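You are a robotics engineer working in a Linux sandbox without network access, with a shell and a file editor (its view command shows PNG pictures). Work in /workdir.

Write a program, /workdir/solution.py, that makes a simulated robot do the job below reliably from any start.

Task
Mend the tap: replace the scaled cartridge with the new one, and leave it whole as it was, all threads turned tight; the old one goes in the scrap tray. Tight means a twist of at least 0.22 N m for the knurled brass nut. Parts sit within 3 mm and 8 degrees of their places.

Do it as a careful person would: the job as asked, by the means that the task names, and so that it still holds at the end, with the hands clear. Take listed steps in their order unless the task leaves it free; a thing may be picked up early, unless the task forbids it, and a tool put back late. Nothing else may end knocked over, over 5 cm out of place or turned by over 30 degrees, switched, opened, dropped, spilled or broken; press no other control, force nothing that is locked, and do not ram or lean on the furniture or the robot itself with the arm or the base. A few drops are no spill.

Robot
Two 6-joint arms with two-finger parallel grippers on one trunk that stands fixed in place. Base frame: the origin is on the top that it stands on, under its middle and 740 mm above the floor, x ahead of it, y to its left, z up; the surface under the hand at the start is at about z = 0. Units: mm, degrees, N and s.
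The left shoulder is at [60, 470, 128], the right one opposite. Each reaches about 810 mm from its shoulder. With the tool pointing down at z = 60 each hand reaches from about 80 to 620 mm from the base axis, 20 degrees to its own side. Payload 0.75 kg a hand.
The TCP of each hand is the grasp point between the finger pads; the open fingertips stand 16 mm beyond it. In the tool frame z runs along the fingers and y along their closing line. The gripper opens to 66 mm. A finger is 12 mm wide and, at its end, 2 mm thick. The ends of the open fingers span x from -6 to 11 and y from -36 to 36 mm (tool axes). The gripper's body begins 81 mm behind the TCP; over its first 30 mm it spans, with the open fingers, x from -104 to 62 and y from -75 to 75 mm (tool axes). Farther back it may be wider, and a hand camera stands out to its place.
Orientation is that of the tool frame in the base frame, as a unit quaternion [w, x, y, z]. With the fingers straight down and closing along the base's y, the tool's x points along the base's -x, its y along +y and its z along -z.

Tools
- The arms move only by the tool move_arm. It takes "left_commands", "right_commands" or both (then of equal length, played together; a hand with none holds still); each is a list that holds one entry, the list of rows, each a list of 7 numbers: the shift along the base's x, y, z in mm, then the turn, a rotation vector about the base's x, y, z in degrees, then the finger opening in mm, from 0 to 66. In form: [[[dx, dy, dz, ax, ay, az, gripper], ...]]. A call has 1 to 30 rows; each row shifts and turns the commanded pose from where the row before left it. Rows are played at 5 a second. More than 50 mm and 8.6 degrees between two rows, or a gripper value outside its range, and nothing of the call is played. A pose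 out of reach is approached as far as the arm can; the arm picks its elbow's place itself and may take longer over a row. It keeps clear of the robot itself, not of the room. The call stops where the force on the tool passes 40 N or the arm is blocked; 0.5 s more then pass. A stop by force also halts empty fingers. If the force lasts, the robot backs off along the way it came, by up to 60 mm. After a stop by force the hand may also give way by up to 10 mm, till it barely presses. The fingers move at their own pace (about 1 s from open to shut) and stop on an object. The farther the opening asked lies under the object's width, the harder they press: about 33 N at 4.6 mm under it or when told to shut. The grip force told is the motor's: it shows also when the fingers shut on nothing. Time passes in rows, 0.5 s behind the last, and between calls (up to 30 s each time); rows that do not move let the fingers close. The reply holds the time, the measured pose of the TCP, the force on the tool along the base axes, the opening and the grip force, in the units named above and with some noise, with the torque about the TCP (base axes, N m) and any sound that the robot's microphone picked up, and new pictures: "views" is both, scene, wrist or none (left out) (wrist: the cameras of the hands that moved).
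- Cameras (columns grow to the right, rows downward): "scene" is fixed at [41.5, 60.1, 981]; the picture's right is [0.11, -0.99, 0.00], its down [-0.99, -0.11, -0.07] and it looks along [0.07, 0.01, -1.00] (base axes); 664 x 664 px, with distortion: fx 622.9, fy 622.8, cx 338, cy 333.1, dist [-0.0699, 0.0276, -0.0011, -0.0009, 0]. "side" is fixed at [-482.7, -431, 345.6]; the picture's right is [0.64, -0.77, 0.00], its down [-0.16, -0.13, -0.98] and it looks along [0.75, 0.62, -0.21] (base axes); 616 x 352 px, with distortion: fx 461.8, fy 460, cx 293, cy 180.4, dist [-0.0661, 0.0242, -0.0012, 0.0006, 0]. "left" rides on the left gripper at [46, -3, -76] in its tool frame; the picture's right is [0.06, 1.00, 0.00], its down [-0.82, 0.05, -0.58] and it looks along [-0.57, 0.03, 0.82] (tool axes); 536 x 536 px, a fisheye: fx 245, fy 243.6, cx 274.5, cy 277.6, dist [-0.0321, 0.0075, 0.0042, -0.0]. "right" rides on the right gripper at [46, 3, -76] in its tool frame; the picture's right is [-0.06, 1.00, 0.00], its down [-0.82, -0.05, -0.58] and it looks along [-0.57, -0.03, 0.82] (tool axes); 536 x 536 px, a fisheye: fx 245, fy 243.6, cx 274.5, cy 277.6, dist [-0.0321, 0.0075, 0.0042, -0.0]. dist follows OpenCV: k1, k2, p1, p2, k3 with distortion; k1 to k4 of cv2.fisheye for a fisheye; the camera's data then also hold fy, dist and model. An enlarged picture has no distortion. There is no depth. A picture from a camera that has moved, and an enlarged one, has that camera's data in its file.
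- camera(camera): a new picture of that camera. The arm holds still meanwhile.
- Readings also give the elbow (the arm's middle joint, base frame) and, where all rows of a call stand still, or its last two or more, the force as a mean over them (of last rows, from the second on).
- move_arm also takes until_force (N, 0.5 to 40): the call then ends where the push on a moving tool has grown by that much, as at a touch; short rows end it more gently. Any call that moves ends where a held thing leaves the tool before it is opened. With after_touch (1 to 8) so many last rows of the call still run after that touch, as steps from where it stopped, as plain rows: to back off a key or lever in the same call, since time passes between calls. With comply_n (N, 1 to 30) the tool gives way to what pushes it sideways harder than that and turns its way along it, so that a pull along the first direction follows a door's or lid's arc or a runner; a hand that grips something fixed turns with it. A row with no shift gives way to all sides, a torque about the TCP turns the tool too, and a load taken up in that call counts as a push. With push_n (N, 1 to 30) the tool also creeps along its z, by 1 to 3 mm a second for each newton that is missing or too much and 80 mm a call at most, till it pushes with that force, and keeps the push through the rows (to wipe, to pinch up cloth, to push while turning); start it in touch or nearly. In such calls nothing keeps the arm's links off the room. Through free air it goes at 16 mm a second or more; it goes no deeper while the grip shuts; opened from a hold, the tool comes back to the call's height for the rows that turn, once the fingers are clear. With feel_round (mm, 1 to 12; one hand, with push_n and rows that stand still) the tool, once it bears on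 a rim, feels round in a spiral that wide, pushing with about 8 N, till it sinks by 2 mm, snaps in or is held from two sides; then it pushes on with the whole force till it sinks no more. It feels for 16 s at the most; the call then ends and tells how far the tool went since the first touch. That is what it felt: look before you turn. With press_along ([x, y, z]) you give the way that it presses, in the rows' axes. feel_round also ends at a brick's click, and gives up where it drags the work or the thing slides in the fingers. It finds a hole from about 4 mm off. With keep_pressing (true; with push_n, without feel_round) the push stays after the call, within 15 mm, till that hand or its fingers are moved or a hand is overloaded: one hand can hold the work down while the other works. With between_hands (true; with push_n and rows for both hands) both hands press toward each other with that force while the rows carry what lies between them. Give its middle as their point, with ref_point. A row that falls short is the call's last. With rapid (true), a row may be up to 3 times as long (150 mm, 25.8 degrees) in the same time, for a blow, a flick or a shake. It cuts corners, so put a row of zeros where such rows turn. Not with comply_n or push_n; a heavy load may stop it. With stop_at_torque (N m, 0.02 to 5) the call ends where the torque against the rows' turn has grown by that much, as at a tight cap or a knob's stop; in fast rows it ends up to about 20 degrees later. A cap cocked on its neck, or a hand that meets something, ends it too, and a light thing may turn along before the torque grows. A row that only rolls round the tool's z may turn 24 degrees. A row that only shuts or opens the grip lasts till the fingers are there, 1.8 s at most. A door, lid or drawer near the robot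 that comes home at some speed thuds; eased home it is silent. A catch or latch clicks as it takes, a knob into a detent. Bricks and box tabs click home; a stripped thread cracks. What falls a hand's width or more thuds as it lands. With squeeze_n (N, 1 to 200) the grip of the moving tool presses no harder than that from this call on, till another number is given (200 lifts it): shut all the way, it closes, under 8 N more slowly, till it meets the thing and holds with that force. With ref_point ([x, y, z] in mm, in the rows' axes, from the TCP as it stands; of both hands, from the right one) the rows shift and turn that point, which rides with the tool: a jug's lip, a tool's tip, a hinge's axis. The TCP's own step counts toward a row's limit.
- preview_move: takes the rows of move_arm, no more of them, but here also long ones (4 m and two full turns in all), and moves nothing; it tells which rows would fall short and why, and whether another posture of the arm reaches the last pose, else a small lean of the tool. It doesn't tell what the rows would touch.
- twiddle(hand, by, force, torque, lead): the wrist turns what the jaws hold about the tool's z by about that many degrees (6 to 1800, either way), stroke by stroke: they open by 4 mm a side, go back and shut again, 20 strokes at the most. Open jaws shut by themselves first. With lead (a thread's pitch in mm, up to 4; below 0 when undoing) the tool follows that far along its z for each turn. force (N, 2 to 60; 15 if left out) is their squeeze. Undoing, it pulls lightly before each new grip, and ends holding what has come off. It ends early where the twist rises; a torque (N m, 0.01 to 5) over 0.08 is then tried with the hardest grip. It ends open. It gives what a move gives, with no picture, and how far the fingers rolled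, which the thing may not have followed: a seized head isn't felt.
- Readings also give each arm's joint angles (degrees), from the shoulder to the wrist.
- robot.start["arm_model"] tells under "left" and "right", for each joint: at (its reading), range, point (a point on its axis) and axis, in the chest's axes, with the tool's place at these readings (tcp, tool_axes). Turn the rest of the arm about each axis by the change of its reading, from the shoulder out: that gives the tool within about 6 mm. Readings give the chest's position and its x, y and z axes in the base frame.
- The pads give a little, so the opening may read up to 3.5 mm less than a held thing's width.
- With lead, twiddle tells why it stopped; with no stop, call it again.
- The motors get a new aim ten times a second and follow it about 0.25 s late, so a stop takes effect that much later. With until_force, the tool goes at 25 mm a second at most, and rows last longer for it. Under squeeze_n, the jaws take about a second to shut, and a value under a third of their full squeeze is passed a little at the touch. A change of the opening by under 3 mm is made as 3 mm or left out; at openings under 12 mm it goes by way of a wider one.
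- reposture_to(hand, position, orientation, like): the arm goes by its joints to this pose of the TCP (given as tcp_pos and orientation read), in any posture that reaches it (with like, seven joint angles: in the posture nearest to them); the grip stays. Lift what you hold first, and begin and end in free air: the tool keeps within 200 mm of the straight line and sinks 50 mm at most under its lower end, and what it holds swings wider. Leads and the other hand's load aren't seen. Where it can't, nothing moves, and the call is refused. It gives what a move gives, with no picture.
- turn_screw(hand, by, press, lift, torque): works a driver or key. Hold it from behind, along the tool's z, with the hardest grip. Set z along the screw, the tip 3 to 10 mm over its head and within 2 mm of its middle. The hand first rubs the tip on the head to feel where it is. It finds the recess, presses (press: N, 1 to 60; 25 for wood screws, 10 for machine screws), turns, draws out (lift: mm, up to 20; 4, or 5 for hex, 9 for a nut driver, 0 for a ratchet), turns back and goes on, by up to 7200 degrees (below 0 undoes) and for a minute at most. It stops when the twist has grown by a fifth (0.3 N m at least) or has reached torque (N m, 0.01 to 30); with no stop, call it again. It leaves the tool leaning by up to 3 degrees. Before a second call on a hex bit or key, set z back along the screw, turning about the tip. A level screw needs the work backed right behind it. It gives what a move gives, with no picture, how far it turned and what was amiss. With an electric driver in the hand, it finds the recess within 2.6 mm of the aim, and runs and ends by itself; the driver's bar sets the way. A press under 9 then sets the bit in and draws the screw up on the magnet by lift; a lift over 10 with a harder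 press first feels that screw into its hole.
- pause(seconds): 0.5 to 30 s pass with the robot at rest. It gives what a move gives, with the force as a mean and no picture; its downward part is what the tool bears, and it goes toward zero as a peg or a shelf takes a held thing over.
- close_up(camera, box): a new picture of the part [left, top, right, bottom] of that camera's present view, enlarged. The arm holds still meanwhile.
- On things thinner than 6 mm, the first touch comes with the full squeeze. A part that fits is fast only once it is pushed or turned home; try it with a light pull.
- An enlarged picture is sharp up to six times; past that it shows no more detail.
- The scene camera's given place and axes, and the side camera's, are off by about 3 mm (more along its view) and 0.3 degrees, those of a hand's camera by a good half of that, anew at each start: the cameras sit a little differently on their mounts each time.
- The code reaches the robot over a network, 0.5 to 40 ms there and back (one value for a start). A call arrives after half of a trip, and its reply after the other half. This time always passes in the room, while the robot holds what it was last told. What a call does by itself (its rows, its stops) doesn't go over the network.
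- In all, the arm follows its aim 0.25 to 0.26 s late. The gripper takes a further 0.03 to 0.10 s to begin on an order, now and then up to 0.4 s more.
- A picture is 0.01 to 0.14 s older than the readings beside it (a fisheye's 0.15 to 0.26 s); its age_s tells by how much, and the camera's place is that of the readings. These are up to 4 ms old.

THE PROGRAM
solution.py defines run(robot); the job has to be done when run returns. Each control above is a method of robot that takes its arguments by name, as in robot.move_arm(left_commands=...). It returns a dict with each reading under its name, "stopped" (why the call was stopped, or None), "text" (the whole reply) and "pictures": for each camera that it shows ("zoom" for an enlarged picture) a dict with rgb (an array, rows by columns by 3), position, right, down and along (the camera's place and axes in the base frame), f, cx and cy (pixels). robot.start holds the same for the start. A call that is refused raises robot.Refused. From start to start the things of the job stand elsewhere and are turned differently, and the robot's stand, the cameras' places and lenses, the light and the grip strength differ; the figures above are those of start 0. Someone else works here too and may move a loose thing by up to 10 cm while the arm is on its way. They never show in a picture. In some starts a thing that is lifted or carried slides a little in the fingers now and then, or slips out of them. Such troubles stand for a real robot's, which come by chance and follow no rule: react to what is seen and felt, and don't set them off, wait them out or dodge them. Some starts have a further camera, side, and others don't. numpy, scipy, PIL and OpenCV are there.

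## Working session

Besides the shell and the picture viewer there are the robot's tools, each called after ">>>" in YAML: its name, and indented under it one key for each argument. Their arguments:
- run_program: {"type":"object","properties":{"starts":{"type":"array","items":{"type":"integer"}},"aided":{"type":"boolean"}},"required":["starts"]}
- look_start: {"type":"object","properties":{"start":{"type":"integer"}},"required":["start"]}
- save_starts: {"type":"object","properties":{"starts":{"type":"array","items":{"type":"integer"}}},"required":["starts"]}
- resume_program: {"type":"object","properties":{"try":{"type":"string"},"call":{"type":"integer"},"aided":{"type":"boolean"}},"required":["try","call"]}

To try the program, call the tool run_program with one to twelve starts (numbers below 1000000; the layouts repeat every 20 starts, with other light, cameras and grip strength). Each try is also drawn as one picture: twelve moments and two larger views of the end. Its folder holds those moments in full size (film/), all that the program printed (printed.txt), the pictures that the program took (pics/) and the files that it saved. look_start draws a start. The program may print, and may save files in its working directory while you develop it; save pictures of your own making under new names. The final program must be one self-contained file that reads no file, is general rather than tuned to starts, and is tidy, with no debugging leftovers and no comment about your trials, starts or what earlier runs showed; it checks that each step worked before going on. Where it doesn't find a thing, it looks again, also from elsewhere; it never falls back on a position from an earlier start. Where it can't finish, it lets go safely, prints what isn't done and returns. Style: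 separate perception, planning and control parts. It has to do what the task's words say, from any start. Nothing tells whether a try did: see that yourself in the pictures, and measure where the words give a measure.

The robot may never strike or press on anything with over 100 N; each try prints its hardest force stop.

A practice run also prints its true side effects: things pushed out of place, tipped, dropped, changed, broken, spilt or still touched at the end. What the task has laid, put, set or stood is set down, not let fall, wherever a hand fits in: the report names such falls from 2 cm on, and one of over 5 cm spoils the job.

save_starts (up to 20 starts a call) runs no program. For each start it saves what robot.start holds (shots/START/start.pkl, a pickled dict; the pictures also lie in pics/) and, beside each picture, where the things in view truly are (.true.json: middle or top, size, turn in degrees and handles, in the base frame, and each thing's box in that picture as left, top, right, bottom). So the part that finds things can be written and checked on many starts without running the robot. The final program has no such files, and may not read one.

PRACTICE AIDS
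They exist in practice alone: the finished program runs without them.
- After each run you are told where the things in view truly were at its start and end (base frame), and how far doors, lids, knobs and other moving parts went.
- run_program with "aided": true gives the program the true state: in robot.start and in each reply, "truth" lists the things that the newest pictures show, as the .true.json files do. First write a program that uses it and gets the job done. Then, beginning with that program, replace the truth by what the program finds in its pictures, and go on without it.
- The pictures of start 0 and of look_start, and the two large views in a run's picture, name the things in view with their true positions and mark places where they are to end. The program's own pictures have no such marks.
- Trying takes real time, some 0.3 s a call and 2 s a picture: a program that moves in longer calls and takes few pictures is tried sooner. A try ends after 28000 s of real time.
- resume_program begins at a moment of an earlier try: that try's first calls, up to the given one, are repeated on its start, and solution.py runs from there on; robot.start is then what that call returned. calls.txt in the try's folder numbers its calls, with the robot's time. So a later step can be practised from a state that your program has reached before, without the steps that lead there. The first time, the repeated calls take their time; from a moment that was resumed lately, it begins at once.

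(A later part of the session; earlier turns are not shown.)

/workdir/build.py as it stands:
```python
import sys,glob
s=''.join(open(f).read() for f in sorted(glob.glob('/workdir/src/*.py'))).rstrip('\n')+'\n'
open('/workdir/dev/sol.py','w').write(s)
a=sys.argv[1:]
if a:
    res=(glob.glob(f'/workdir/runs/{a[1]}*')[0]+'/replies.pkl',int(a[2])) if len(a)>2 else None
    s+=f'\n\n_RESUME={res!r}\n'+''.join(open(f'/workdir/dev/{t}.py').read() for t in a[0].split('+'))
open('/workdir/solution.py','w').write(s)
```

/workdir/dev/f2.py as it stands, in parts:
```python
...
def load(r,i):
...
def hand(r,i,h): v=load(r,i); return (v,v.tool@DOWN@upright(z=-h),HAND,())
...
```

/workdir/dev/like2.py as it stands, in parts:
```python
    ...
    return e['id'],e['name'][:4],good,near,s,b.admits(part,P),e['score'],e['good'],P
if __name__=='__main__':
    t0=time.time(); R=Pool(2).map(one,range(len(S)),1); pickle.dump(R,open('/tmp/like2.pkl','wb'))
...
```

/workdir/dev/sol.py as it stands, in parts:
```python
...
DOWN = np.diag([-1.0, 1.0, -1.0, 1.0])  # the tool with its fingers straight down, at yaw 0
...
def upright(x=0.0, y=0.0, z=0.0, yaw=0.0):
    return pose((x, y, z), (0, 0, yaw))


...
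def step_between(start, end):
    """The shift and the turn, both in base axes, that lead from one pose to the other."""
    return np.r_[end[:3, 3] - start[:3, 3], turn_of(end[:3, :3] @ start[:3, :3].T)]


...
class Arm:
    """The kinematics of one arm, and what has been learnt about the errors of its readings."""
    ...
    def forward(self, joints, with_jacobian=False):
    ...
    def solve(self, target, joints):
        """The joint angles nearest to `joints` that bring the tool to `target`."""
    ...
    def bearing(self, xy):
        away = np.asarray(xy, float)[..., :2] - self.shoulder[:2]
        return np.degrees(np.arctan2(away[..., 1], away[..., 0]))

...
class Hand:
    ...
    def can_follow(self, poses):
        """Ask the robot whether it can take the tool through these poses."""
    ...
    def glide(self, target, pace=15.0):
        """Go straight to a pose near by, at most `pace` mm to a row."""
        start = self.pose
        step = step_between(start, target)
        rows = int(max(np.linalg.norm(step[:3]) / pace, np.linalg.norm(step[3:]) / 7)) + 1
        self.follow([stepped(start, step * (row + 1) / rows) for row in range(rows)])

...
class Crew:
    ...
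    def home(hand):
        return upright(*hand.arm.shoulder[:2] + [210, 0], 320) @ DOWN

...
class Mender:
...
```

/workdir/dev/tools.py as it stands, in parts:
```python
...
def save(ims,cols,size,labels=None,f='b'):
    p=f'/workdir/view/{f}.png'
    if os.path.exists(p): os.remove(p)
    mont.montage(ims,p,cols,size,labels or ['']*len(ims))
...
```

>>> run_program:
  starts: [80,81,82,83,84,85,86,87,88,89,90,91]

```text
start 80: the program ran to its end; ended at 843 s after 432 calls; force stops 0; side effects: none; picture: runs/047_start80/film.png
truly, at the start (base frame, mm): cartridge middle [201.0, -24.0, 43.0], turned 81.0 degrees; chrome dome cover middle [121.0, 50.0, 87.0], turned -180.0 degrees; chrome tap lever middle [121.0, 82.0, 135.0], turned -180.0 degrees; scrap tray top [183.0, -117.0, 4.0], turned -2.0 degrees; tap leaflet middle [416.0, 16.0, 133.0], turned -100.0 degrees; scrap tray middle [183.0, -117.0, 15.0], turned -2.0 degrees
truly, at the end (base frame, mm): cartridge middle [121.0, 49.0, 91.0], turned 180.0 degrees; chrome dome cover middle [121.0, 50.0, 87.0], turned -174.0 degrees; chrome tap lever middle [122.0, 82.0, 135.0], turned 179.0 degrees; scaled cartridge middle [182.0, -120.0, 47.0], turned 159.0 degrees; scrap tray top [183.0, -117.0, 4.0], turned -2.0 degrees
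find the things
take off the lever
  the left arm stopped: stopped in row 13 (left hand): the held thing left the tool; the commanded pose is now the measured one
take off the dome cover
take off the nut
take off the ring
put the scaled cartridge into the scrap tray
fit the new cartridge
fit the ring
  the left arm stopped: stopped in row 9 (left hand): the held thing left the tool; the commanded pose is now the measured one
fit the nut
fit the dome cover
fit the lever
move the hands clear
The tap is mended.

start 81: the program ran to its end; ended at 619 s after 378 calls; force stops 0; side effects: none; picture: runs/047_start81/film.png
truly, at the start (base frame, mm): cartridge middle [251.0, -23.0, 43.0], turned 18.0 degrees; chrome dome cover middle [121.0, 0.0, 87.0], turned -180.0 degrees; chrome tap lever middle [121.0, 32.0, 135.0], turned -180.0 degrees; scrap tray top [68.0, -247.0, 4.0], turned -55.0 degrees; tap leaflet middle [428.0, 90.0, 133.0], turned -96.0 degrees; scrap tray middle [68.0, -247.0, 15.0], turned -55.0 degrees
truly, at the end (base frame, mm): cartridge middle [121.0, -1.0, 91.0], turned 179.0 degrees; chrome dome cover middle [121.0, 0.0, 87.0], turned -178.0 degrees; chrome tap lever middle [121.0, 32.0, 135.0], turned 180.0 degrees; scaled cartridge middle [67.0, -249.0, 47.0], turned 179.0 degrees; scrap tray top [68.0, -247.0, 4.0], turned -55.0 degrees; scrap tray middle [68.0, -247.0, 15.0], turned -55.0 degrees
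find the things
take off the lever
take off the dome cover
take off the nut
take off the ring
put the scaled cartridge into the scrap tray
fit the new cartridge
fit the ring
fit the nut
fit the dome cover
fit the lever
move the hands clear
The tap is mended.

start 82: the program ran to its end; ended at 692 s after 426 calls; force stops 0; side effects: none; picture: runs/047_start82/film.png
truly, at the start (base frame, mm): cartridge middle [120.0, -122.0, 43.0], turned -86.0 degrees; chrome dome cover middle [271.0, 50.0, 87.0], turned -180.0 degrees; chrome tap lever middle [271.0, 82.0, 135.0], turned 180.0 degrees; scrap tray top [248.0, -272.0, 4.0], turned -91.0 degrees; tap leaflet middle [577.0, 22.0, 133.0], turned -102.0 degrees; scrap tray middle [248.0, -272.0, 15.0], turned -91.0 degrees
truly, at the end (base frame, mm): cartridge middle [271.0, 49.0, 91.0], turned 179.0 degrees; chrome dome cover middle [271.0, 50.0, 87.0], turned -175.0 degrees; chrome tap lever middle [271.0, 82.0, 135.0], turned 179.0 degrees; scaled cartridge middle [244.0, -274.0, 47.0], turned 140.0 degrees; scrap tray top [248.0, -272.0, 4.0], turned -91.0 degrees; scrap tray middle [248.0, -272.0, 15.0], turned -91.0 degrees
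find the things
take off the lever
take off the dome cover
take off the nut
take off the ring
put the scaled cartridge into the scrap tray
fit the new cartridge
fit the ring
  the ring does not stand where it was
fit the nut
fit the dome cover
fit the lever
move the hands clear
The tap is mended.

start 83: the program ran to its end; ended at 588 s after 374 calls; force stops 0; side effects: none; picture: runs/047_start83/film.png
truly, at the start (base frame, mm): cartridge middle [189.0, -22.0, 43.0], turned 65.0 degrees; chrome dome cover middle [221.0, 100.0, 87.0], turned -180.0 degrees; chrome tap lever middle [221.0, 132.0, 135.0], turned -180.0 degrees; scrap tray top [258.0, -172.0, 4.0], turned -111.0 degrees; scrap tray middle [258.0, -172.0, 15.0], turned -111.0 degrees; tap leaflet middle [522.0, 313.0, 133.0], turned -108.0 degrees
truly, at the end (base frame, mm): cartridge middle [221.0, 99.0, 91.0], turned 180.0 degrees; chrome dome cover middle [221.0, 100.0, 87.0], turned 178.0 degrees; chrome tap lever middle [220.0, 132.0, 135.0], turned -179.0 degrees; scaled cartridge middle [260.0, -177.0, 47.0], turned 148.0 degrees; scrap tray top [258.0, -172.0, 4.0], turned -111.0 degrees; tap leaflet middle [522.0, 313.0, 133.0], turned -108.0 degrees; scrap tray middle [258.0, -172.0, 15.0], turned -111.0 degrees
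find the things
take off the lever
take off the dome cover
take off the nut
take off the ring
put the scaled cartridge into the scrap tray
fit the new cartridge
fit the ring
fit the nut
fit the dome cover
fit the lever
move the hands clear
The tap is mended.

start 84: the program ran to its end; ended at 635 s after 403 calls; force stops 0; side effects: none; picture: runs/047_start84/film.png
truly, at the start (base frame, mm): cartridge middle [280.0, -47.0, 43.0], turned -145.0 degrees; chrome dome cover middle [221.0, 50.0, 87.0], turned -180.0 degrees; chrome tap lever middle [221.0, 82.0, 135.0], turned -180.0 degrees; scrap tray top [211.0, -273.0, 4.0], turned -92.0 degrees; tap leaflet middle [439.0, 258.0, 133.0], turned -83.0 degrees; scrap tray middle [211.0, -273.0, 15.0], turned -92.0 degrees
truly, at the end (base frame, mm): cartridge middle [221.0, 49.0, 91.0], turned 179.0 degrees; chrome dome cover middle [221.0, 50.0, 87.0], turned 179.0 degrees; chrome tap lever middle [221.0, 82.0, 135.0], turned 180.0 degrees; scaled cartridge middle [209.0, -273.0, 47.0], turned 142.0 degrees; scrap tray top [211.0, -273.0, 4.0], turned -92.0 degrees; tap leaflet middle [439.0, 258.0, 133.0], turned -83.0 degrees; scrap tray middle [211.0, -273.0, 15.0], turned -92.0 degrees
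find the things
take off the lever
take off the dome cover
take off the nut
take off the ring
put the scaled cartridge into the scrap tray
fit the new cartridge
fit the ring
fit the nut
fit the dome cover
fit the lever
move the hands clear
The tap is mended.

start 85: the program ran to its end; ended at 697 s after 389 calls; force stops 0; side effects: none; picture: runs/047_start85/film.png
truly, at the start (base frame, mm): cartridge middle [119.0, -29.0, 43.0], turned -45.0 degrees; chrome dome cover middle [271.0, 100.0, 87.0], turned -180.0 degrees; chrome tap lever middle [271.0, 132.0, 135.0], turned -180.0 degrees; scrap tray top [377.0, -146.0, 4.0], turned -125.0 degrees; tap leaflet middle [487.0, 310.0, 133.0], turned -99.0 degrees; scrap tray middle [377.0, -146.0, 15.0], turned -125.0 degrees
truly, at the end (base frame, mm): cartridge middle [271.0, 99.0, 91.0], turned 179.0 degrees; chrome dome cover middle [271.0, 100.0, 87.0], turned -180.0 degrees; chrome tap lever middle [271.0, 132.0, 135.0], turned 180.0 degrees; scaled cartridge middle [370.0, -154.0, 47.0], turned 140.0 degrees; scrap tray top [377.0, -146.0, 4.0], turned -125.0 degrees; tap leaflet middle [487.0, 310.0, 133.0], turned -99.0 degrees
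find the things
take off the lever
  the left arm stopped: stopped in row 13 (left hand): the held thing left the tool; the commanded pose is now the measured one
take off the dome cover
take off the nut
take off the ring
put the scaled cartridge into the scrap tray
fit the new cartridge
fit the ring
  the ring does not stand where it was
fit the nut
fit the dome cover
fit the lever
move the hands clear
The tap is mended.

start 86: the program ran to its end; ended at 597 s after 365 calls; force stops 0; side effects: none; picture: runs/047_start86/film.png
truly, at the start (base frame, mm): cartridge middle [158.0, -1.0, 43.0], turned -128.0 degrees; chrome dome cover middle [121.0, 100.0, 87.0], turned -180.0 degrees; chrome tap lever middle [121.0, 132.0, 135.0], turned 180.0 degrees; scrap tray top [123.0, -162.0, 4.0], turned -89.0 degrees; tap leaflet middle [460.0, 332.0, 133.0], turned -69.0 degrees
truly, at the end (base frame, mm): cartridge middle [121.0, 99.0, 91.0], turned 180.0 degrees; chrome dome cover middle [121.0, 100.0, 87.0], turned -177.0 degrees; chrome tap lever middle [121.0, 132.0, 135.0], turned -180.0 degrees; scaled cartridge middle [124.0, -168.0, 47.0], turned 171.0 degrees; scrap tray top [123.0, -162.0, 4.0], turned -89.0 degrees; tap leaflet middle [460.0, 332.0, 133.0], turned -69.0 degrees
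find the things
take off the lever
take off the dome cover
take off the nut
take off the ring
put the scaled cartridge into the scrap tray
fit the new cartridge
fit the ring
fit the nut
fit the dome cover
fit the lever
move the hands clear
The tap is mended.

start 87: the program ran to its end; ended at 598 s after 371 calls; force stops 0; side effects: none; picture: runs/047_start87/film.png
truly, at the start (base frame, mm): cartridge middle [194.0, -145.0, 43.0], turned 36.0 degrees; chrome dome cover middle [221.0, 0.0, 87.0], turned -180.0 degrees; chrome tap lever middle [221.0, 32.0, 135.0], turned 180.0 degrees; scrap tray top [224.0, -308.0, 4.0], turned -108.0 degrees; tap leaflet middle [441.0, 103.0, 133.0], turned -108.0 degrees; scrap tray middle [224.0, -308.0, 15.0], turned -108.0 degrees
truly, at the end (base frame, mm): cartridge middle [221.0, -2.0, 91.0], turned 178.0 degrees; chrome dome cover middle [221.0, 0.0, 87.0], turned 178.0 degrees; chrome tap lever middle [222.0, 32.0, 135.0], turned 179.0 degrees; scaled cartridge middle [224.0, -309.0, 47.0], turned 130.0 degrees; scrap tray top [224.0, -308.0, 4.0], turned -108.0 degrees; scrap tray middle [224.0, -308.0, 15.0], turned -108.0 degrees
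find the things
take off the lever
take off the dome cover
take off the nut
take off the ring
put the scaled cartridge into the scrap tray
fit the new cartridge
fit the ring
fit the nut
fit the dome cover
fit the lever
move the hands clear
The tap is mended.

start 88: the program ran to its end; ended at 620 s after 386 calls; force stops 0; side effects: none; picture: runs/047_start88/film.png
truly, at the start (base frame, mm): cartridge middle [149.0, 88.0, 43.0], turned -117.0 degrees; chrome dome cover middle [271.0, 100.0, 87.0], turned -180.0 degrees; chrome tap lever middle [271.0, 132.0, 135.0], turned -180.0 degrees; scrap tray top [267.0, -133.0, 4.0], turned -81.0 degrees; scrap tray middle [267.0, -133.0, 15.0], turned -81.0 degrees; tap leaflet middle [495.0, 309.0, 133.0], turned -90.0 degrees
truly, at the end (base frame, mm): cartridge middle [271.0, 99.0, 91.0], turned 179.0 degrees; chrome dome cover middle [271.0, 100.0, 87.0], turned -179.0 degrees; chrome tap lever middle [270.0, 132.0, 135.0], turned -178.0 degrees; scaled cartridge middle [267.0, -137.0, 47.0], turned 151.0 degrees; scrap tray top [267.0, -133.0, 4.0], turned -81.0 degrees; tap leaflet middle [495.0, 309.0, 133.0], turned -90.0 degrees
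find the things
take off the lever
take off the dome cover
take off the nut
take off the ring
put the scaled cartridge into the scrap tray
fit the new cartridge
fit the ring
fit the nut
fit the dome cover
fit the lever
move the hands clear
The tap is mended.

start 89: the program ran to its end; ended at 586 s after 355 calls; force stops 0; side effects: none; picture: runs/047_start89/film.png
truly, at the start (base frame, mm): cartridge middle [207.0, 20.0, 43.0], turned 7.0 degrees; chrome dome cover middle [271.0, 100.0, 87.0], turned -180.0 degrees; chrome tap lever middle [271.0, 132.0, 135.0], turned 180.0 degrees; scrap tray top [349.0, -110.0, 4.0], turned 83.0 degrees; scrap tray middle [349.0, -110.0, 15.0], turned 83.0 degrees; tap leaflet middle [609.0, 193.0, 133.0], turned -96.0 degrees
truly, at the end (base frame, mm): cartridge middle [271.0, 99.0, 91.0], turned 180.0 degrees; chrome dome cover middle [271.0, 100.0, 87.0], turned -180.0 degrees; chrome tap lever middle [271.0, 132.0, 135.0], turned 180.0 degrees; scaled cartridge middle [345.0, -110.0, 47.0], turned 141.0 degrees; scrap tray top [349.0, -110.0, 4.0], turned 83.0 degrees
find the things
take off the lever
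take off the dome cover
take off the nut
take off the ring
put the scaled cartridge into the scrap tray
fit the new cartridge
fit the ring
fit the nut
fit the dome cover
fit the lever
move the hands clear
The tap is mended.

start 90: the program ran to its end; ended at 805 s after 340 calls; force stops 0; side effects: none; picture: runs/047_start90/film.png
truly, at the start (base frame, mm): cartridge middle [302.0, 137.0, 43.0], turned 23.0 degrees; chrome dome cover middle [171.0, 100.0, 87.0], turned -180.0 degrees; chrome tap lever middle [171.0, 132.0, 135.0], turned 180.0 degrees; scrap tray top [116.0, -171.0, 4.0], turned 125.0 degrees; tap leaflet middle [464.0, 115.0, 133.0], turned -90.0 degrees
truly, at the end (base frame, mm): cartridge middle [171.0, 99.0, 91.0], turned -179.0 degrees; red clamp ring middle [202.0, 394.0, 4.0], turned 171.0 degrees; knurled brass nut middle [301.0, 387.0, 16.0], turned -33.0 degrees; chrome dome cover middle [283.0, 246.0, 29.0], turned -150.0 degrees; chrome tap lever middle [56.0, 215.0, 18.0], turned 161.0 degrees; scaled cartridge middle [116.0, -176.0, 47.0], turned 170.0 degrees; scrap tray top [116.0, -171.0, 4.0], turned 125.0 degrees
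find the things
take off the lever
take off the dome cover
take off the nut
  the left arm stopped: stopped in row 8 (left hand): the held thing left the tool; the commanded pose is now the measured one
take off the ring
put the scaled cartridge into the scrap tray
fit the new cartridge
fit the ring
  the ring does not stand where it was
  no hand can get at the ring
  no hand can get at the ring
  no hand can get at the ring
  no hand can get at the ring
Stopped: the ring is nowhere to be seen. Not done: fit the ring; fit the nut; fit the dome cover; fit the lever; move the hands clear.

start 91: the program ran to its end; ended at 759 s after 450 calls; force stops 0; side effects: none; picture: runs/047_start91/film.png
truly, at the start (base frame, mm): cartridge middle [5.0, -92.0, 43.0], turned 13.0 degrees; chrome dome cover middle [171.0, 50.0, 87.0], turned -180.0 degrees; chrome tap lever middle [171.0, 82.0, 135.0], turned -180.0 degrees; scrap tray top [276.0, -134.0, 4.0], turned -55.0 degrees; tap leaflet middle [446.0, 267.0, 133.0], turned -82.0 degrees; scrap tray middle [276.0, -134.0, 15.0], turned -55.0 degrees
truly, at the end (base frame, mm): cartridge middle [171.0, 49.0, 91.0], turned 180.0 degrees; chrome dome cover middle [171.0, 50.0, 87.0], turned -179.0 degrees; chrome tap lever middle [171.0, 82.0, 135.0], turned -180.0 degrees; scaled cartridge middle [274.0, -137.0, 47.0], turned 150.0 degrees; scrap tray top [276.0, -134.0, 4.0], turned -55.0 degrees; tap leaflet middle [446.0, 267.0, 133.0], turned -82.0 degrees
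find the things
take off the lever
take off the dome cover
take off the nut
take off the ring
put the scaled cartridge into the scrap tray
fit the new cartridge
  the new cartridge stood awkwardly and has been moved
fit the ring
fit the nut
fit the dome cover
fit the lever
move the hands clear
The tap is mended.
```

```bash
cd /workdir/runs/047_start90; ls; ls pics | head -8; ls pics | wc -l; tail -60 calls.txt | cut -c1-200 | head -5; grep -n "camera\|close_up" calls.txt | cut -c1-120 | sed -n '25,110p'
```

```text
calls.txt
film
film.png
pics
printed.txt
solution.py
000_left.json
000_left.png
000_right.json
000_right.png
000_scene.json
000_scene.png
000_side.json
000_side.png
174
281 603.5 s move_arm
282 603.6 s close_up
283 605.6 s move_arm
284 605.6 s close_up
285 621.0 s move_arm
119:119 234.9 s close_up
143:143 292.6 s camera
145:145 296.9 s close_up
147:147 301.3 s close_up
149:149 327.2 s close_up
151:151 331.9 s close_up
159:159 341.5 s close_up
161:161 343.8 s camera
163:163 348.4 s close_up
171:171 361.4 s close_up
172:172 361.6 s camera
174:174 366.3 s close_up
180:180 374.0 s camera
182:182 377.5 s close_up
189:189 386.9 s close_up
193:193 401.3 s close_up
194:194 401.4 s camera
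195:195 402.0 s close_up
197:197 404.2 s close_up
199:199 406.8 s close_up
209:209 419.0 s camera
210:210 419.4 s close_up
218:218 431.4 s close_up
222:222 445.3 s close_up
224:224 449.5 s close_up
232:232 462.8 s close_up
248:248 489.5 s close_up
250:250 494.8 s close_up
256:256 505.9 s camera
258:258 510.1 s close_up
260:260 512.1 s close_up
262:262 526.5 s close_up
264:264 530.7 s close_up
270:270 562.5 s camera
272:272 566.7 s close_up
274:274 568.7 s close_up
280:280 599.5 s camera
282:282 603.6 s close_up
284:284 605.6 s close_up
290:290 627.6 s camera
292:292 631.7 s close_up
294:294 636.1 s close_up
300:300 669.1 s camera
302:302 673.3 s close_up
304:304 675.3 s close_up
306:306 690.6 s close_up
308:308 695.1 s close_up
310:310 714.3 s close_up
312:312 718.7 s close_up
315:315 744.4 s close_up
317:317 748.8 s close_up
320:320 768.7 s camera
322:322 771.3 s camera
324:324 774.1 s camera
326:326 779.6 s camera
329:329 787.4 s camera
331:331 790.0 s camera
333:333 792.8 s camera
335:335 798.1 s camera
```

View /workdir/runs/047_start90/film.png

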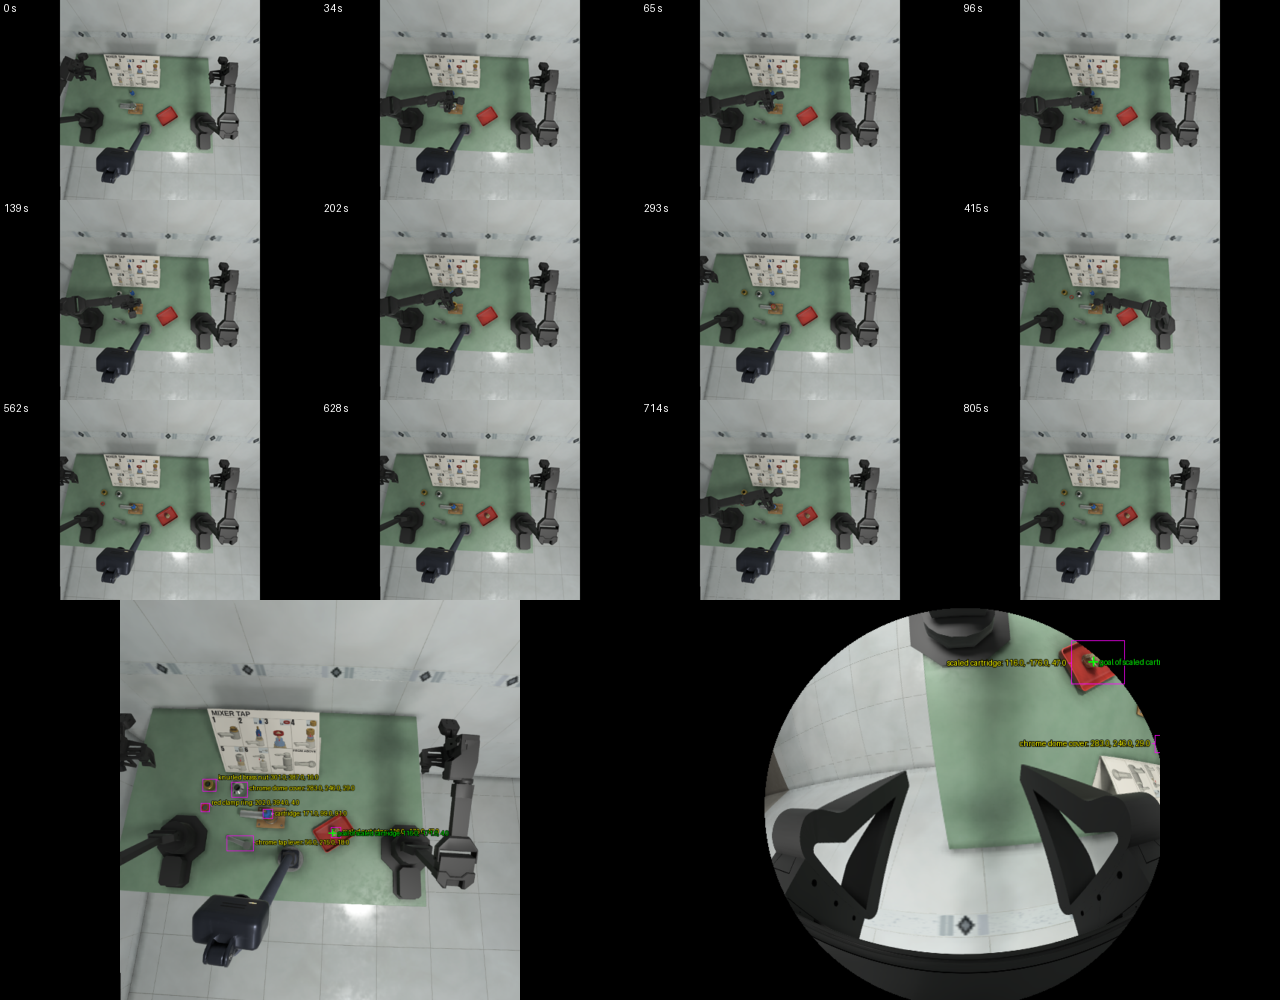

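```bash
cd /workdir/dev; cat > pv.py <<'E'
import sys,glob,cv2,json,numpy as np
from tools import *
def pics(run): 
    return sorted(glob.glob(f'/workdir/runs/{run}/pics/*.png'))
if __name__=='__main__':
    for r in sys.argv[1:]:
        print(r,' '.join(p.split('/')[-1][:-4].replace('_zoom','z').replace('_scene','S').replace('_left','L').replace('_right','R') for p in pics(r)))
E
python pv.py 047_start90 047_start82 047_start85; cat ../runs/047_start90/pics/$(ls ../runs/047_start90/pics | sed -n 21p)| head -30; sed -n 140,146p ../runs/047_start90/calls.txt
```

```text
047_start90 000L 000R 000S 000_side 002L 004R 005S 008z 009L 010z 012z 015z 018z 020z 029S 031z 041z 044z 053S 055z 064z 067z 128z 131S 133z 136z 139z 141z 146z 174S 176z 178z 181z 183z 191z 193S 195z 203z 204S 206z 212S 214z 221z 226z 227R 228z 230z 232z 243R 244z 252z 257z 259z 268z 285z 287z 293S 295z 297z 299z 301z 308S 310z 312z 319S 321z 323z 329S 331z 333z 340S 342z 344z 346z 348z 351z 353z 356z 358z 362L 364L 366L 368L 371R 373R 375R 377R
047_start82 000L 000R 000S 000_side 002L 005R 006S 009z 010L 011z 013z 016z 019z 021z 027S 029z 039z 042z 052S 054z 063z 066z 121S 123z 131z 133z 147z 149S 151z 160z 161S 163z 175S 177z 185z 190z 191R 192z 194z 196z 206R 207z 216z 218z 226S 228z 235z 241z 243z 254z 271z 274z 280S 282z 284z 287z 289z 297z 316z 318z 328z 396z 398z 407z 426z 439z 441z 451z 471z
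047_start85 000L 000R 000S 000_side 002L 005R 006S 009z 010L 011z 013z 016z 019z 021z 027S 036S 039z 041z 044z 046z 054S 056z 066z 069z 119S 121z 130z 132z 138z 140S 142z 151z 152S 154z 165S 167z 174z 179z 180R 181z 183z 185z 199R 200z 208z 213z 215z 231z 248z 250z 257S 259z 261z 264z 266z 274z 287z 289z 298z 365z 367z 376z 398z 400z 409z 429z
{"position": [106.6, 292.8, 265.7], "right": [0.9218, 0.3869, 0.0246], "down": [0.2939, -0.7387, 0.6066], "along": [0.2529, -0.5519, -0.7946], "f": 389.2, "cx": 304.6, "cy": 187.8, "age_s": 0.236}140 287.4 s move_arm
141 289.0 s move_arm
142 292.5 s move_arm
143 292.6 s camera
144 296.8 s move_arm
145 296.9 s close_up
146 301.3 s move_arm
```

```bash
cd /workdir/dev; python - <<'E'
from pv import *
def g(run,n): return cv2.imread([p for p in pics(run) if p.split('/')[-1].startswith(f'{n:03d}')][0])
ims=[];lab=[]
for run,ns in (('047_start90',(195,203,227,287,293,297)),('047_start82',(131,133,161,274,280,284)),('047_start85',(130,132,165,250,257,261))):
    for n in ns: ims.append(g(run,n)); lab.append(f'{run[-2:]} {n}')
ims[0]=g('047_start90',181); ims[1]=g('047_start90',183); ims[2]=g('047_start90',212); lab[:3]=['90 181','90 183','90 212']
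save(ims,6,300,lab)
E
```

```text
(no output)
```

View /workdir/view/b.png

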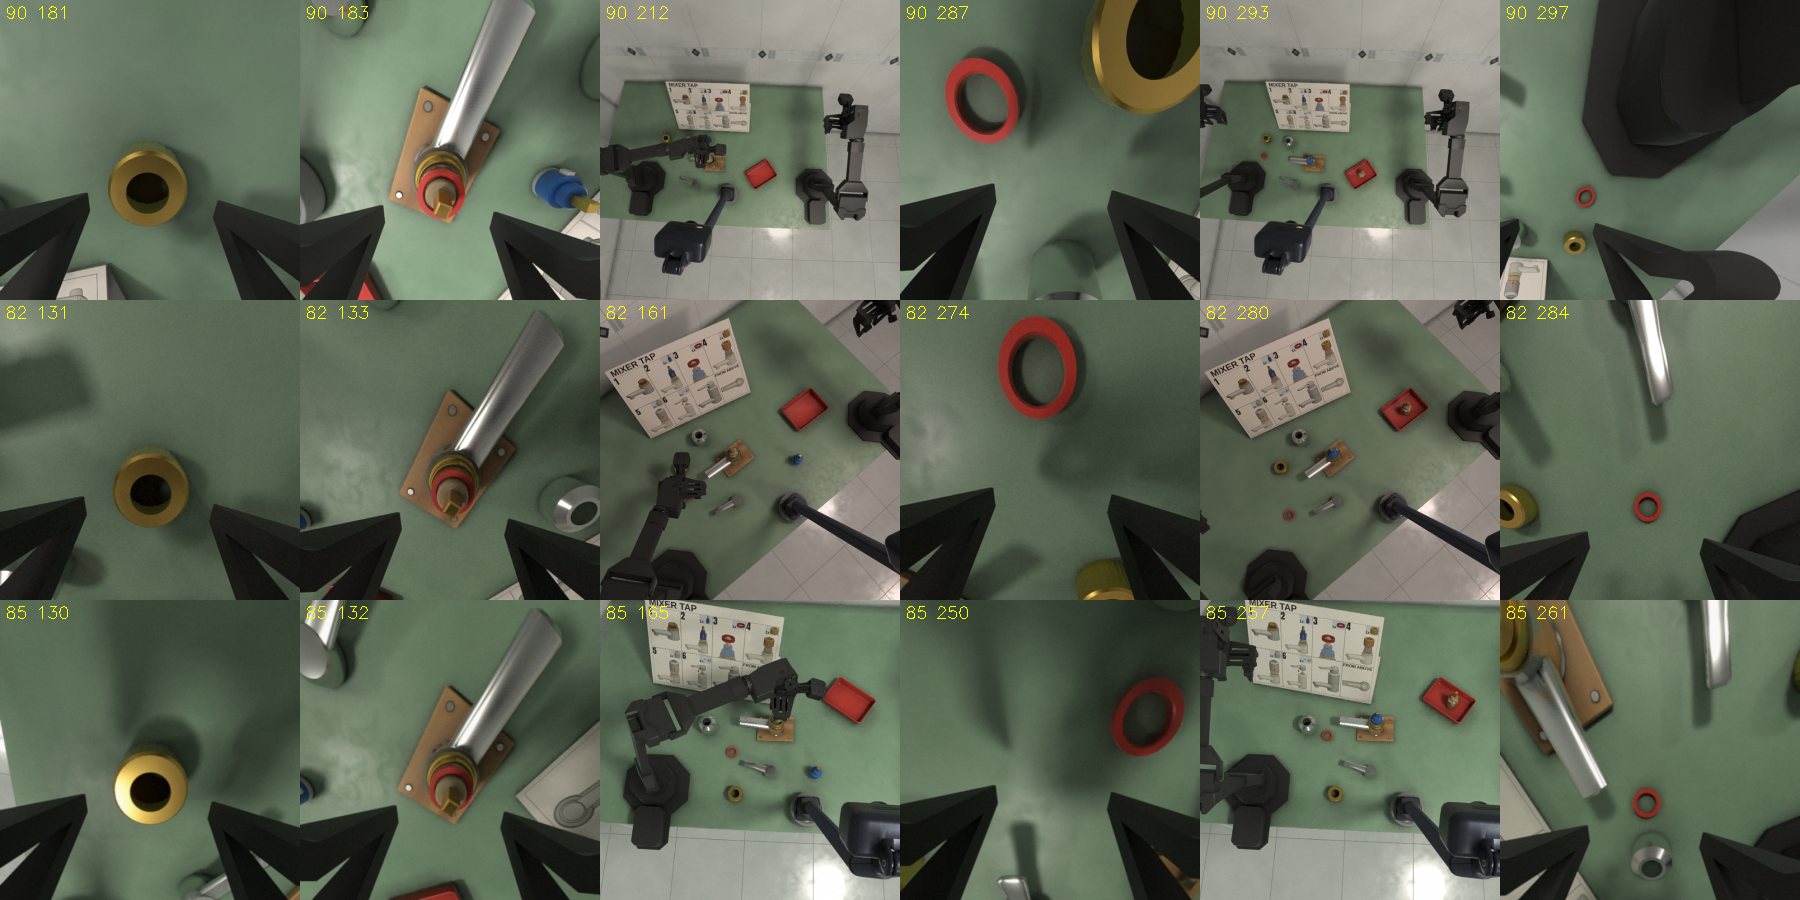

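```bash
cd /workdir/dev; python - <<'E'
from tools import *
st=pickle.load(open('/workdir/shots/0/start.pkl','rb')); a=Arm(st,'left')
print(a.ranges.T,a.points,a.span,a.hand_length,sep='\n')
for z in (20,120,200,320):
    j=a.rest
    for r in (300,250,190,170,150,130,110):
        xy=a.shoulder[:2]+r*np.array([.88,-.47]); T=upright(*xy,z,a.bearing(xy))@DOWN; j=a.solve(T,j)
        print(z,r,j.round(),np.abs(step_between(a.forward(j),T)).max().round(1),np.min((a.ranges-j[:,None])*[-1,1]).round())
E
cat ex21.py | head -30
```

```text
[[-175. -104.    2. -175. -105. -175.]
 [ 175.   70.  178.  175.  126.  175.]]
[[ 60.  469.9  80.1]
 [ 60.  469.9 128.1]
 [115.2 433.9 426.8]
 [281.2 325.7 453.4]
 [364.2 271.5 466.8]
 [362.5 272.6 362. ]]
605.8414539673117
199.83615788940696
20 300 [ 28.   4. 129.  -0.  47.  -0.] 0.0 49.0
20 250 [ 28.  -4. 139.  -0.  45.  -0.] 0.0 39.0
20 190 [ 28. -15. 151.  -0.  45.  -0.] 0.0 27.0
20 170 [ 28. -19. 154.  -0.  45.  -0.] 0.0 24.0
20 150 [ 28. -24. 158.  -0.  47.  -0.] 0.0 20.0
20 130 [ 28. -29. 161.  -0.  48.  -0.] 0.0 17.0
20 110 [ 28. -35. 164.  -0.  51.  -0.] 0.0 14.0
120 300 [ 28.  -7. 119.  -0.  68.  -0.] 0.0 58.0
120 250 [ 28. -17. 129.  -0.  68.  -0.] 0.0 49.0
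120 190 [ 28. -29. 138.  -0.  71.  -0.] 0.0 40.0
120 170 [ 28. -34. 141.  -0.  72.  -0.] 0.0 37.0
120 150 [ 28. -38. 144.  -0.  74.  -0.] 0.0 34.0
120 130 [ 28. -43. 146.  -0.  77.  -0.] 0.0 32.0
120 110 [ 28. -49. 148.  -0.  80.  -0.] 0.0 30.0
200 300 [ 28. -11. 108.  -0.  83.  -0.] 0.0 43.0
200 250 [ 28. -20. 116.  -0.  84.  -0.] 0.0 42.0
200 190 [ 28. -32. 125.  -0.  87.  -0.] 0.0 39.0
200 170 [ 28. -36. 127.  -0.  89.  -0.] 0.0 37.0
200 150 [ 28. -41. 130.  -0.  91.  -0.] 0.0 35.0
200 130 [ 28. -45. 132.  -0.  93.  -0.] 0.0 33.0
200 110 [ 28. -49. 133.  -0.  96.  -0.] 0.0 30.0
320 300 [ 28.  -9.  82.  -0. 107.  -0.] 0.0 19.0
320 250 [ 28. -18.  91.  -0. 107.  -0.] 0.0 19.0
320 190 [ 28. -29.  99.  -0. 110.  -0.] 0.0 16.0
320 170 [ 28. -32. 102.  -0. 111.  -0.] 0.0 15.0
320 150 [ 28. -36. 104.  -0. 112.  -0.] 0.0 14.0
320 130 [ 28. -39. 105.  -0. 114.  -0.] 0.0 12.0
320 110 [ 28. -43. 107.  -0. 116.  -0.] 0.0 10.0

def _truth(part,truth):
    key={'new cartridge':'cartridge','scaled cartridge':'scaled','dome cover':'dome'}.get(part.name,part.name)
    for t in truth or []:
        if 'centre' in t and (t['name']==key if key=='cartridge' else key in t['name']): return t
def _run(robot):
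    m=Mender(robot); b,crew,sc=m.bench,m.crew,m.scout; rng=_rng(robot); data=[]
    sc.survey()
    try:
      for part in (*COVERS,OLD_CARTRIDGE,NEW_CARTRIDGE):
        _DROP[part]=[rng.uniform(5,70)]
        try:
            if part is NEW_CARTRIDGE:
                hand=m.fetch(part,b.places[TAP]); m.line_up(hand)
            else: m.take_off(part)
            continue
        except Mishap as e: print('  ',e)
        hand=crew.busy; at=hand.pose.copy(); m.empty_hand(); b.take(part); hand.set_fingers(OPEN)
        first=hand.look(); t=_truth(part,_ST['truth'])
        crew.use(None); scene=sc.look_at_scene(); t=_truth(part,_ST['truth']) or t
        print(f' DROP {part.name} at {at[:3,3]} tap {b.places[TAP][:2,3]} -> {t}')
        if t is None or t['centre'][2]<-5: continue
        c=np.array(t['centre']); u=scene.pixels(carry(inverse(scene.pose),c)); corner=np.clip(u-55,0,scene.size-111).astype(int)
        zoom=View(robot.close_up(camera='scene',box=[*corner.tolist(),*(corner+110).tolist()])['pictures']['zoom']); zoom.table_colour=scene.table_colour
        hand=crew.nearest(upright(*c)); views=[]
        if not hand.arm.sightings:
            try: sc.calibrate(hand)
            except Mishap as e: print('  ',e)
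        z=min(max(t['foot_top_z'][1]+60,160),hand.arm.ceiling(c))
        aim=c+np.r_[rng.normal(0,5,2),0]
```

```bash
cd /workdir/dev; cat > ex26.py <<'E'

def _run(robot):
    m=Mender(robot); hand=m.crew.hands[0]; arm=hand.arm
    hand.glide(m.crew.home(hand),pace=30); hand.width=58
    for bearing in (-28,-80):
      d=np.array([np.cos(np.radians(bearing)),np.sin(np.radians(bearing))])
      for tw in (0,45,90,135,-90):
        out=[]
        for r in (190,175,160,145,130,115):
            P=[upright(*(arm.shoulder[:2]+260*d),220,bearing+tw*k)@DOWN for k in (.5,1)]+[upright(*(arm.shoulder[:2]+r*d),z,bearing+tw)@DOWN for z in (220,160,120,80,50,20)]
            ok=hand.can_follow(P); t=_REC[-1][1]['text']
            import re
            out.append(f"{r}:{'ok' if ok else ','.join(re.findall(r'rows? ([0-9]+)',t)[:2])}")
        print(' P',bearing,tw,*out)
    print(' ',t)
E
cd ..; python build.py dbg+ex26
```

```text
(no output)
```

>>> run_program:
  starts: [90]
  aided: true

```text
start 90: the program ran to its end; ended at 6 s after 61 calls; force stops 0; side effects: none; picture: runs/048_start90/film.png
truly, at the start (base frame, mm): cartridge middle [302.0, 137.0, 43.0], turned 23.0 degrees; chrome dome cover middle [171.0, 100.0, 87.0], turned -180.0 degrees; chrome tap lever middle [171.0, 132.0, 135.0], turned 180.0 degrees; scrap tray top [116.0, -171.0, 4.0], turned 125.0 degrees; tap leaflet middle [464.0, 115.0, 133.0], turned -90.0 degrees
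truly, at the end (base frame, mm): cartridge middle [302.0, 137.0, 43.0], turned 23.0 degrees; chrome dome cover middle [171.0, 100.0, 87.0], turned -180.0 degrees; chrome tap lever middle [171.0, 132.0, 135.0], turned 180.0 degrees; scrap tray top [116.0, -171.0, 4.0], turned 125.0 degrees
 P -28 0 190:ok 175:ok 160:ok 145:ok 130:8,8 115:6,6
 P -28 45 190:ok 175:ok 160:8,8 145:7,7 130:6,6 115:6,6
 P -28 90 190:ok 175:8,8 160:7,7 145:6,6 130:6,6 115:6,6
 P -28 135 190:ok 175:ok 160:7,7 145:6,6 130:6,6 115:6,6
 P -28 -90 190:ok 175:ok 160:7,7 145:6,6 130:6,6 115:6,6
 P -80 0 190:ok 175:ok 160:ok 145:ok 130:8,8 115:6,6
 P -80 45 190:ok 175:ok 160:8,8 145:7,7 130:6,6 115:6,6
 P -80 90 190:ok 175:ok 160:8,8 145:6,6 130:6,6 115:6,6
 P -80 135 190:ok 175:ok 160:8,8 145:7,7 130:6,6 115:6,6
 P -80 -90 190:ok 175:ok 160:8,8 145:6,6 130:6,6 115:6,6
  left hand would fall short: row 6, 7, 8 (row 6: the arm would meet the robot's body; short by 26.0 mm and 0.0 degrees; no clear posture reaches the last pose from here)
```

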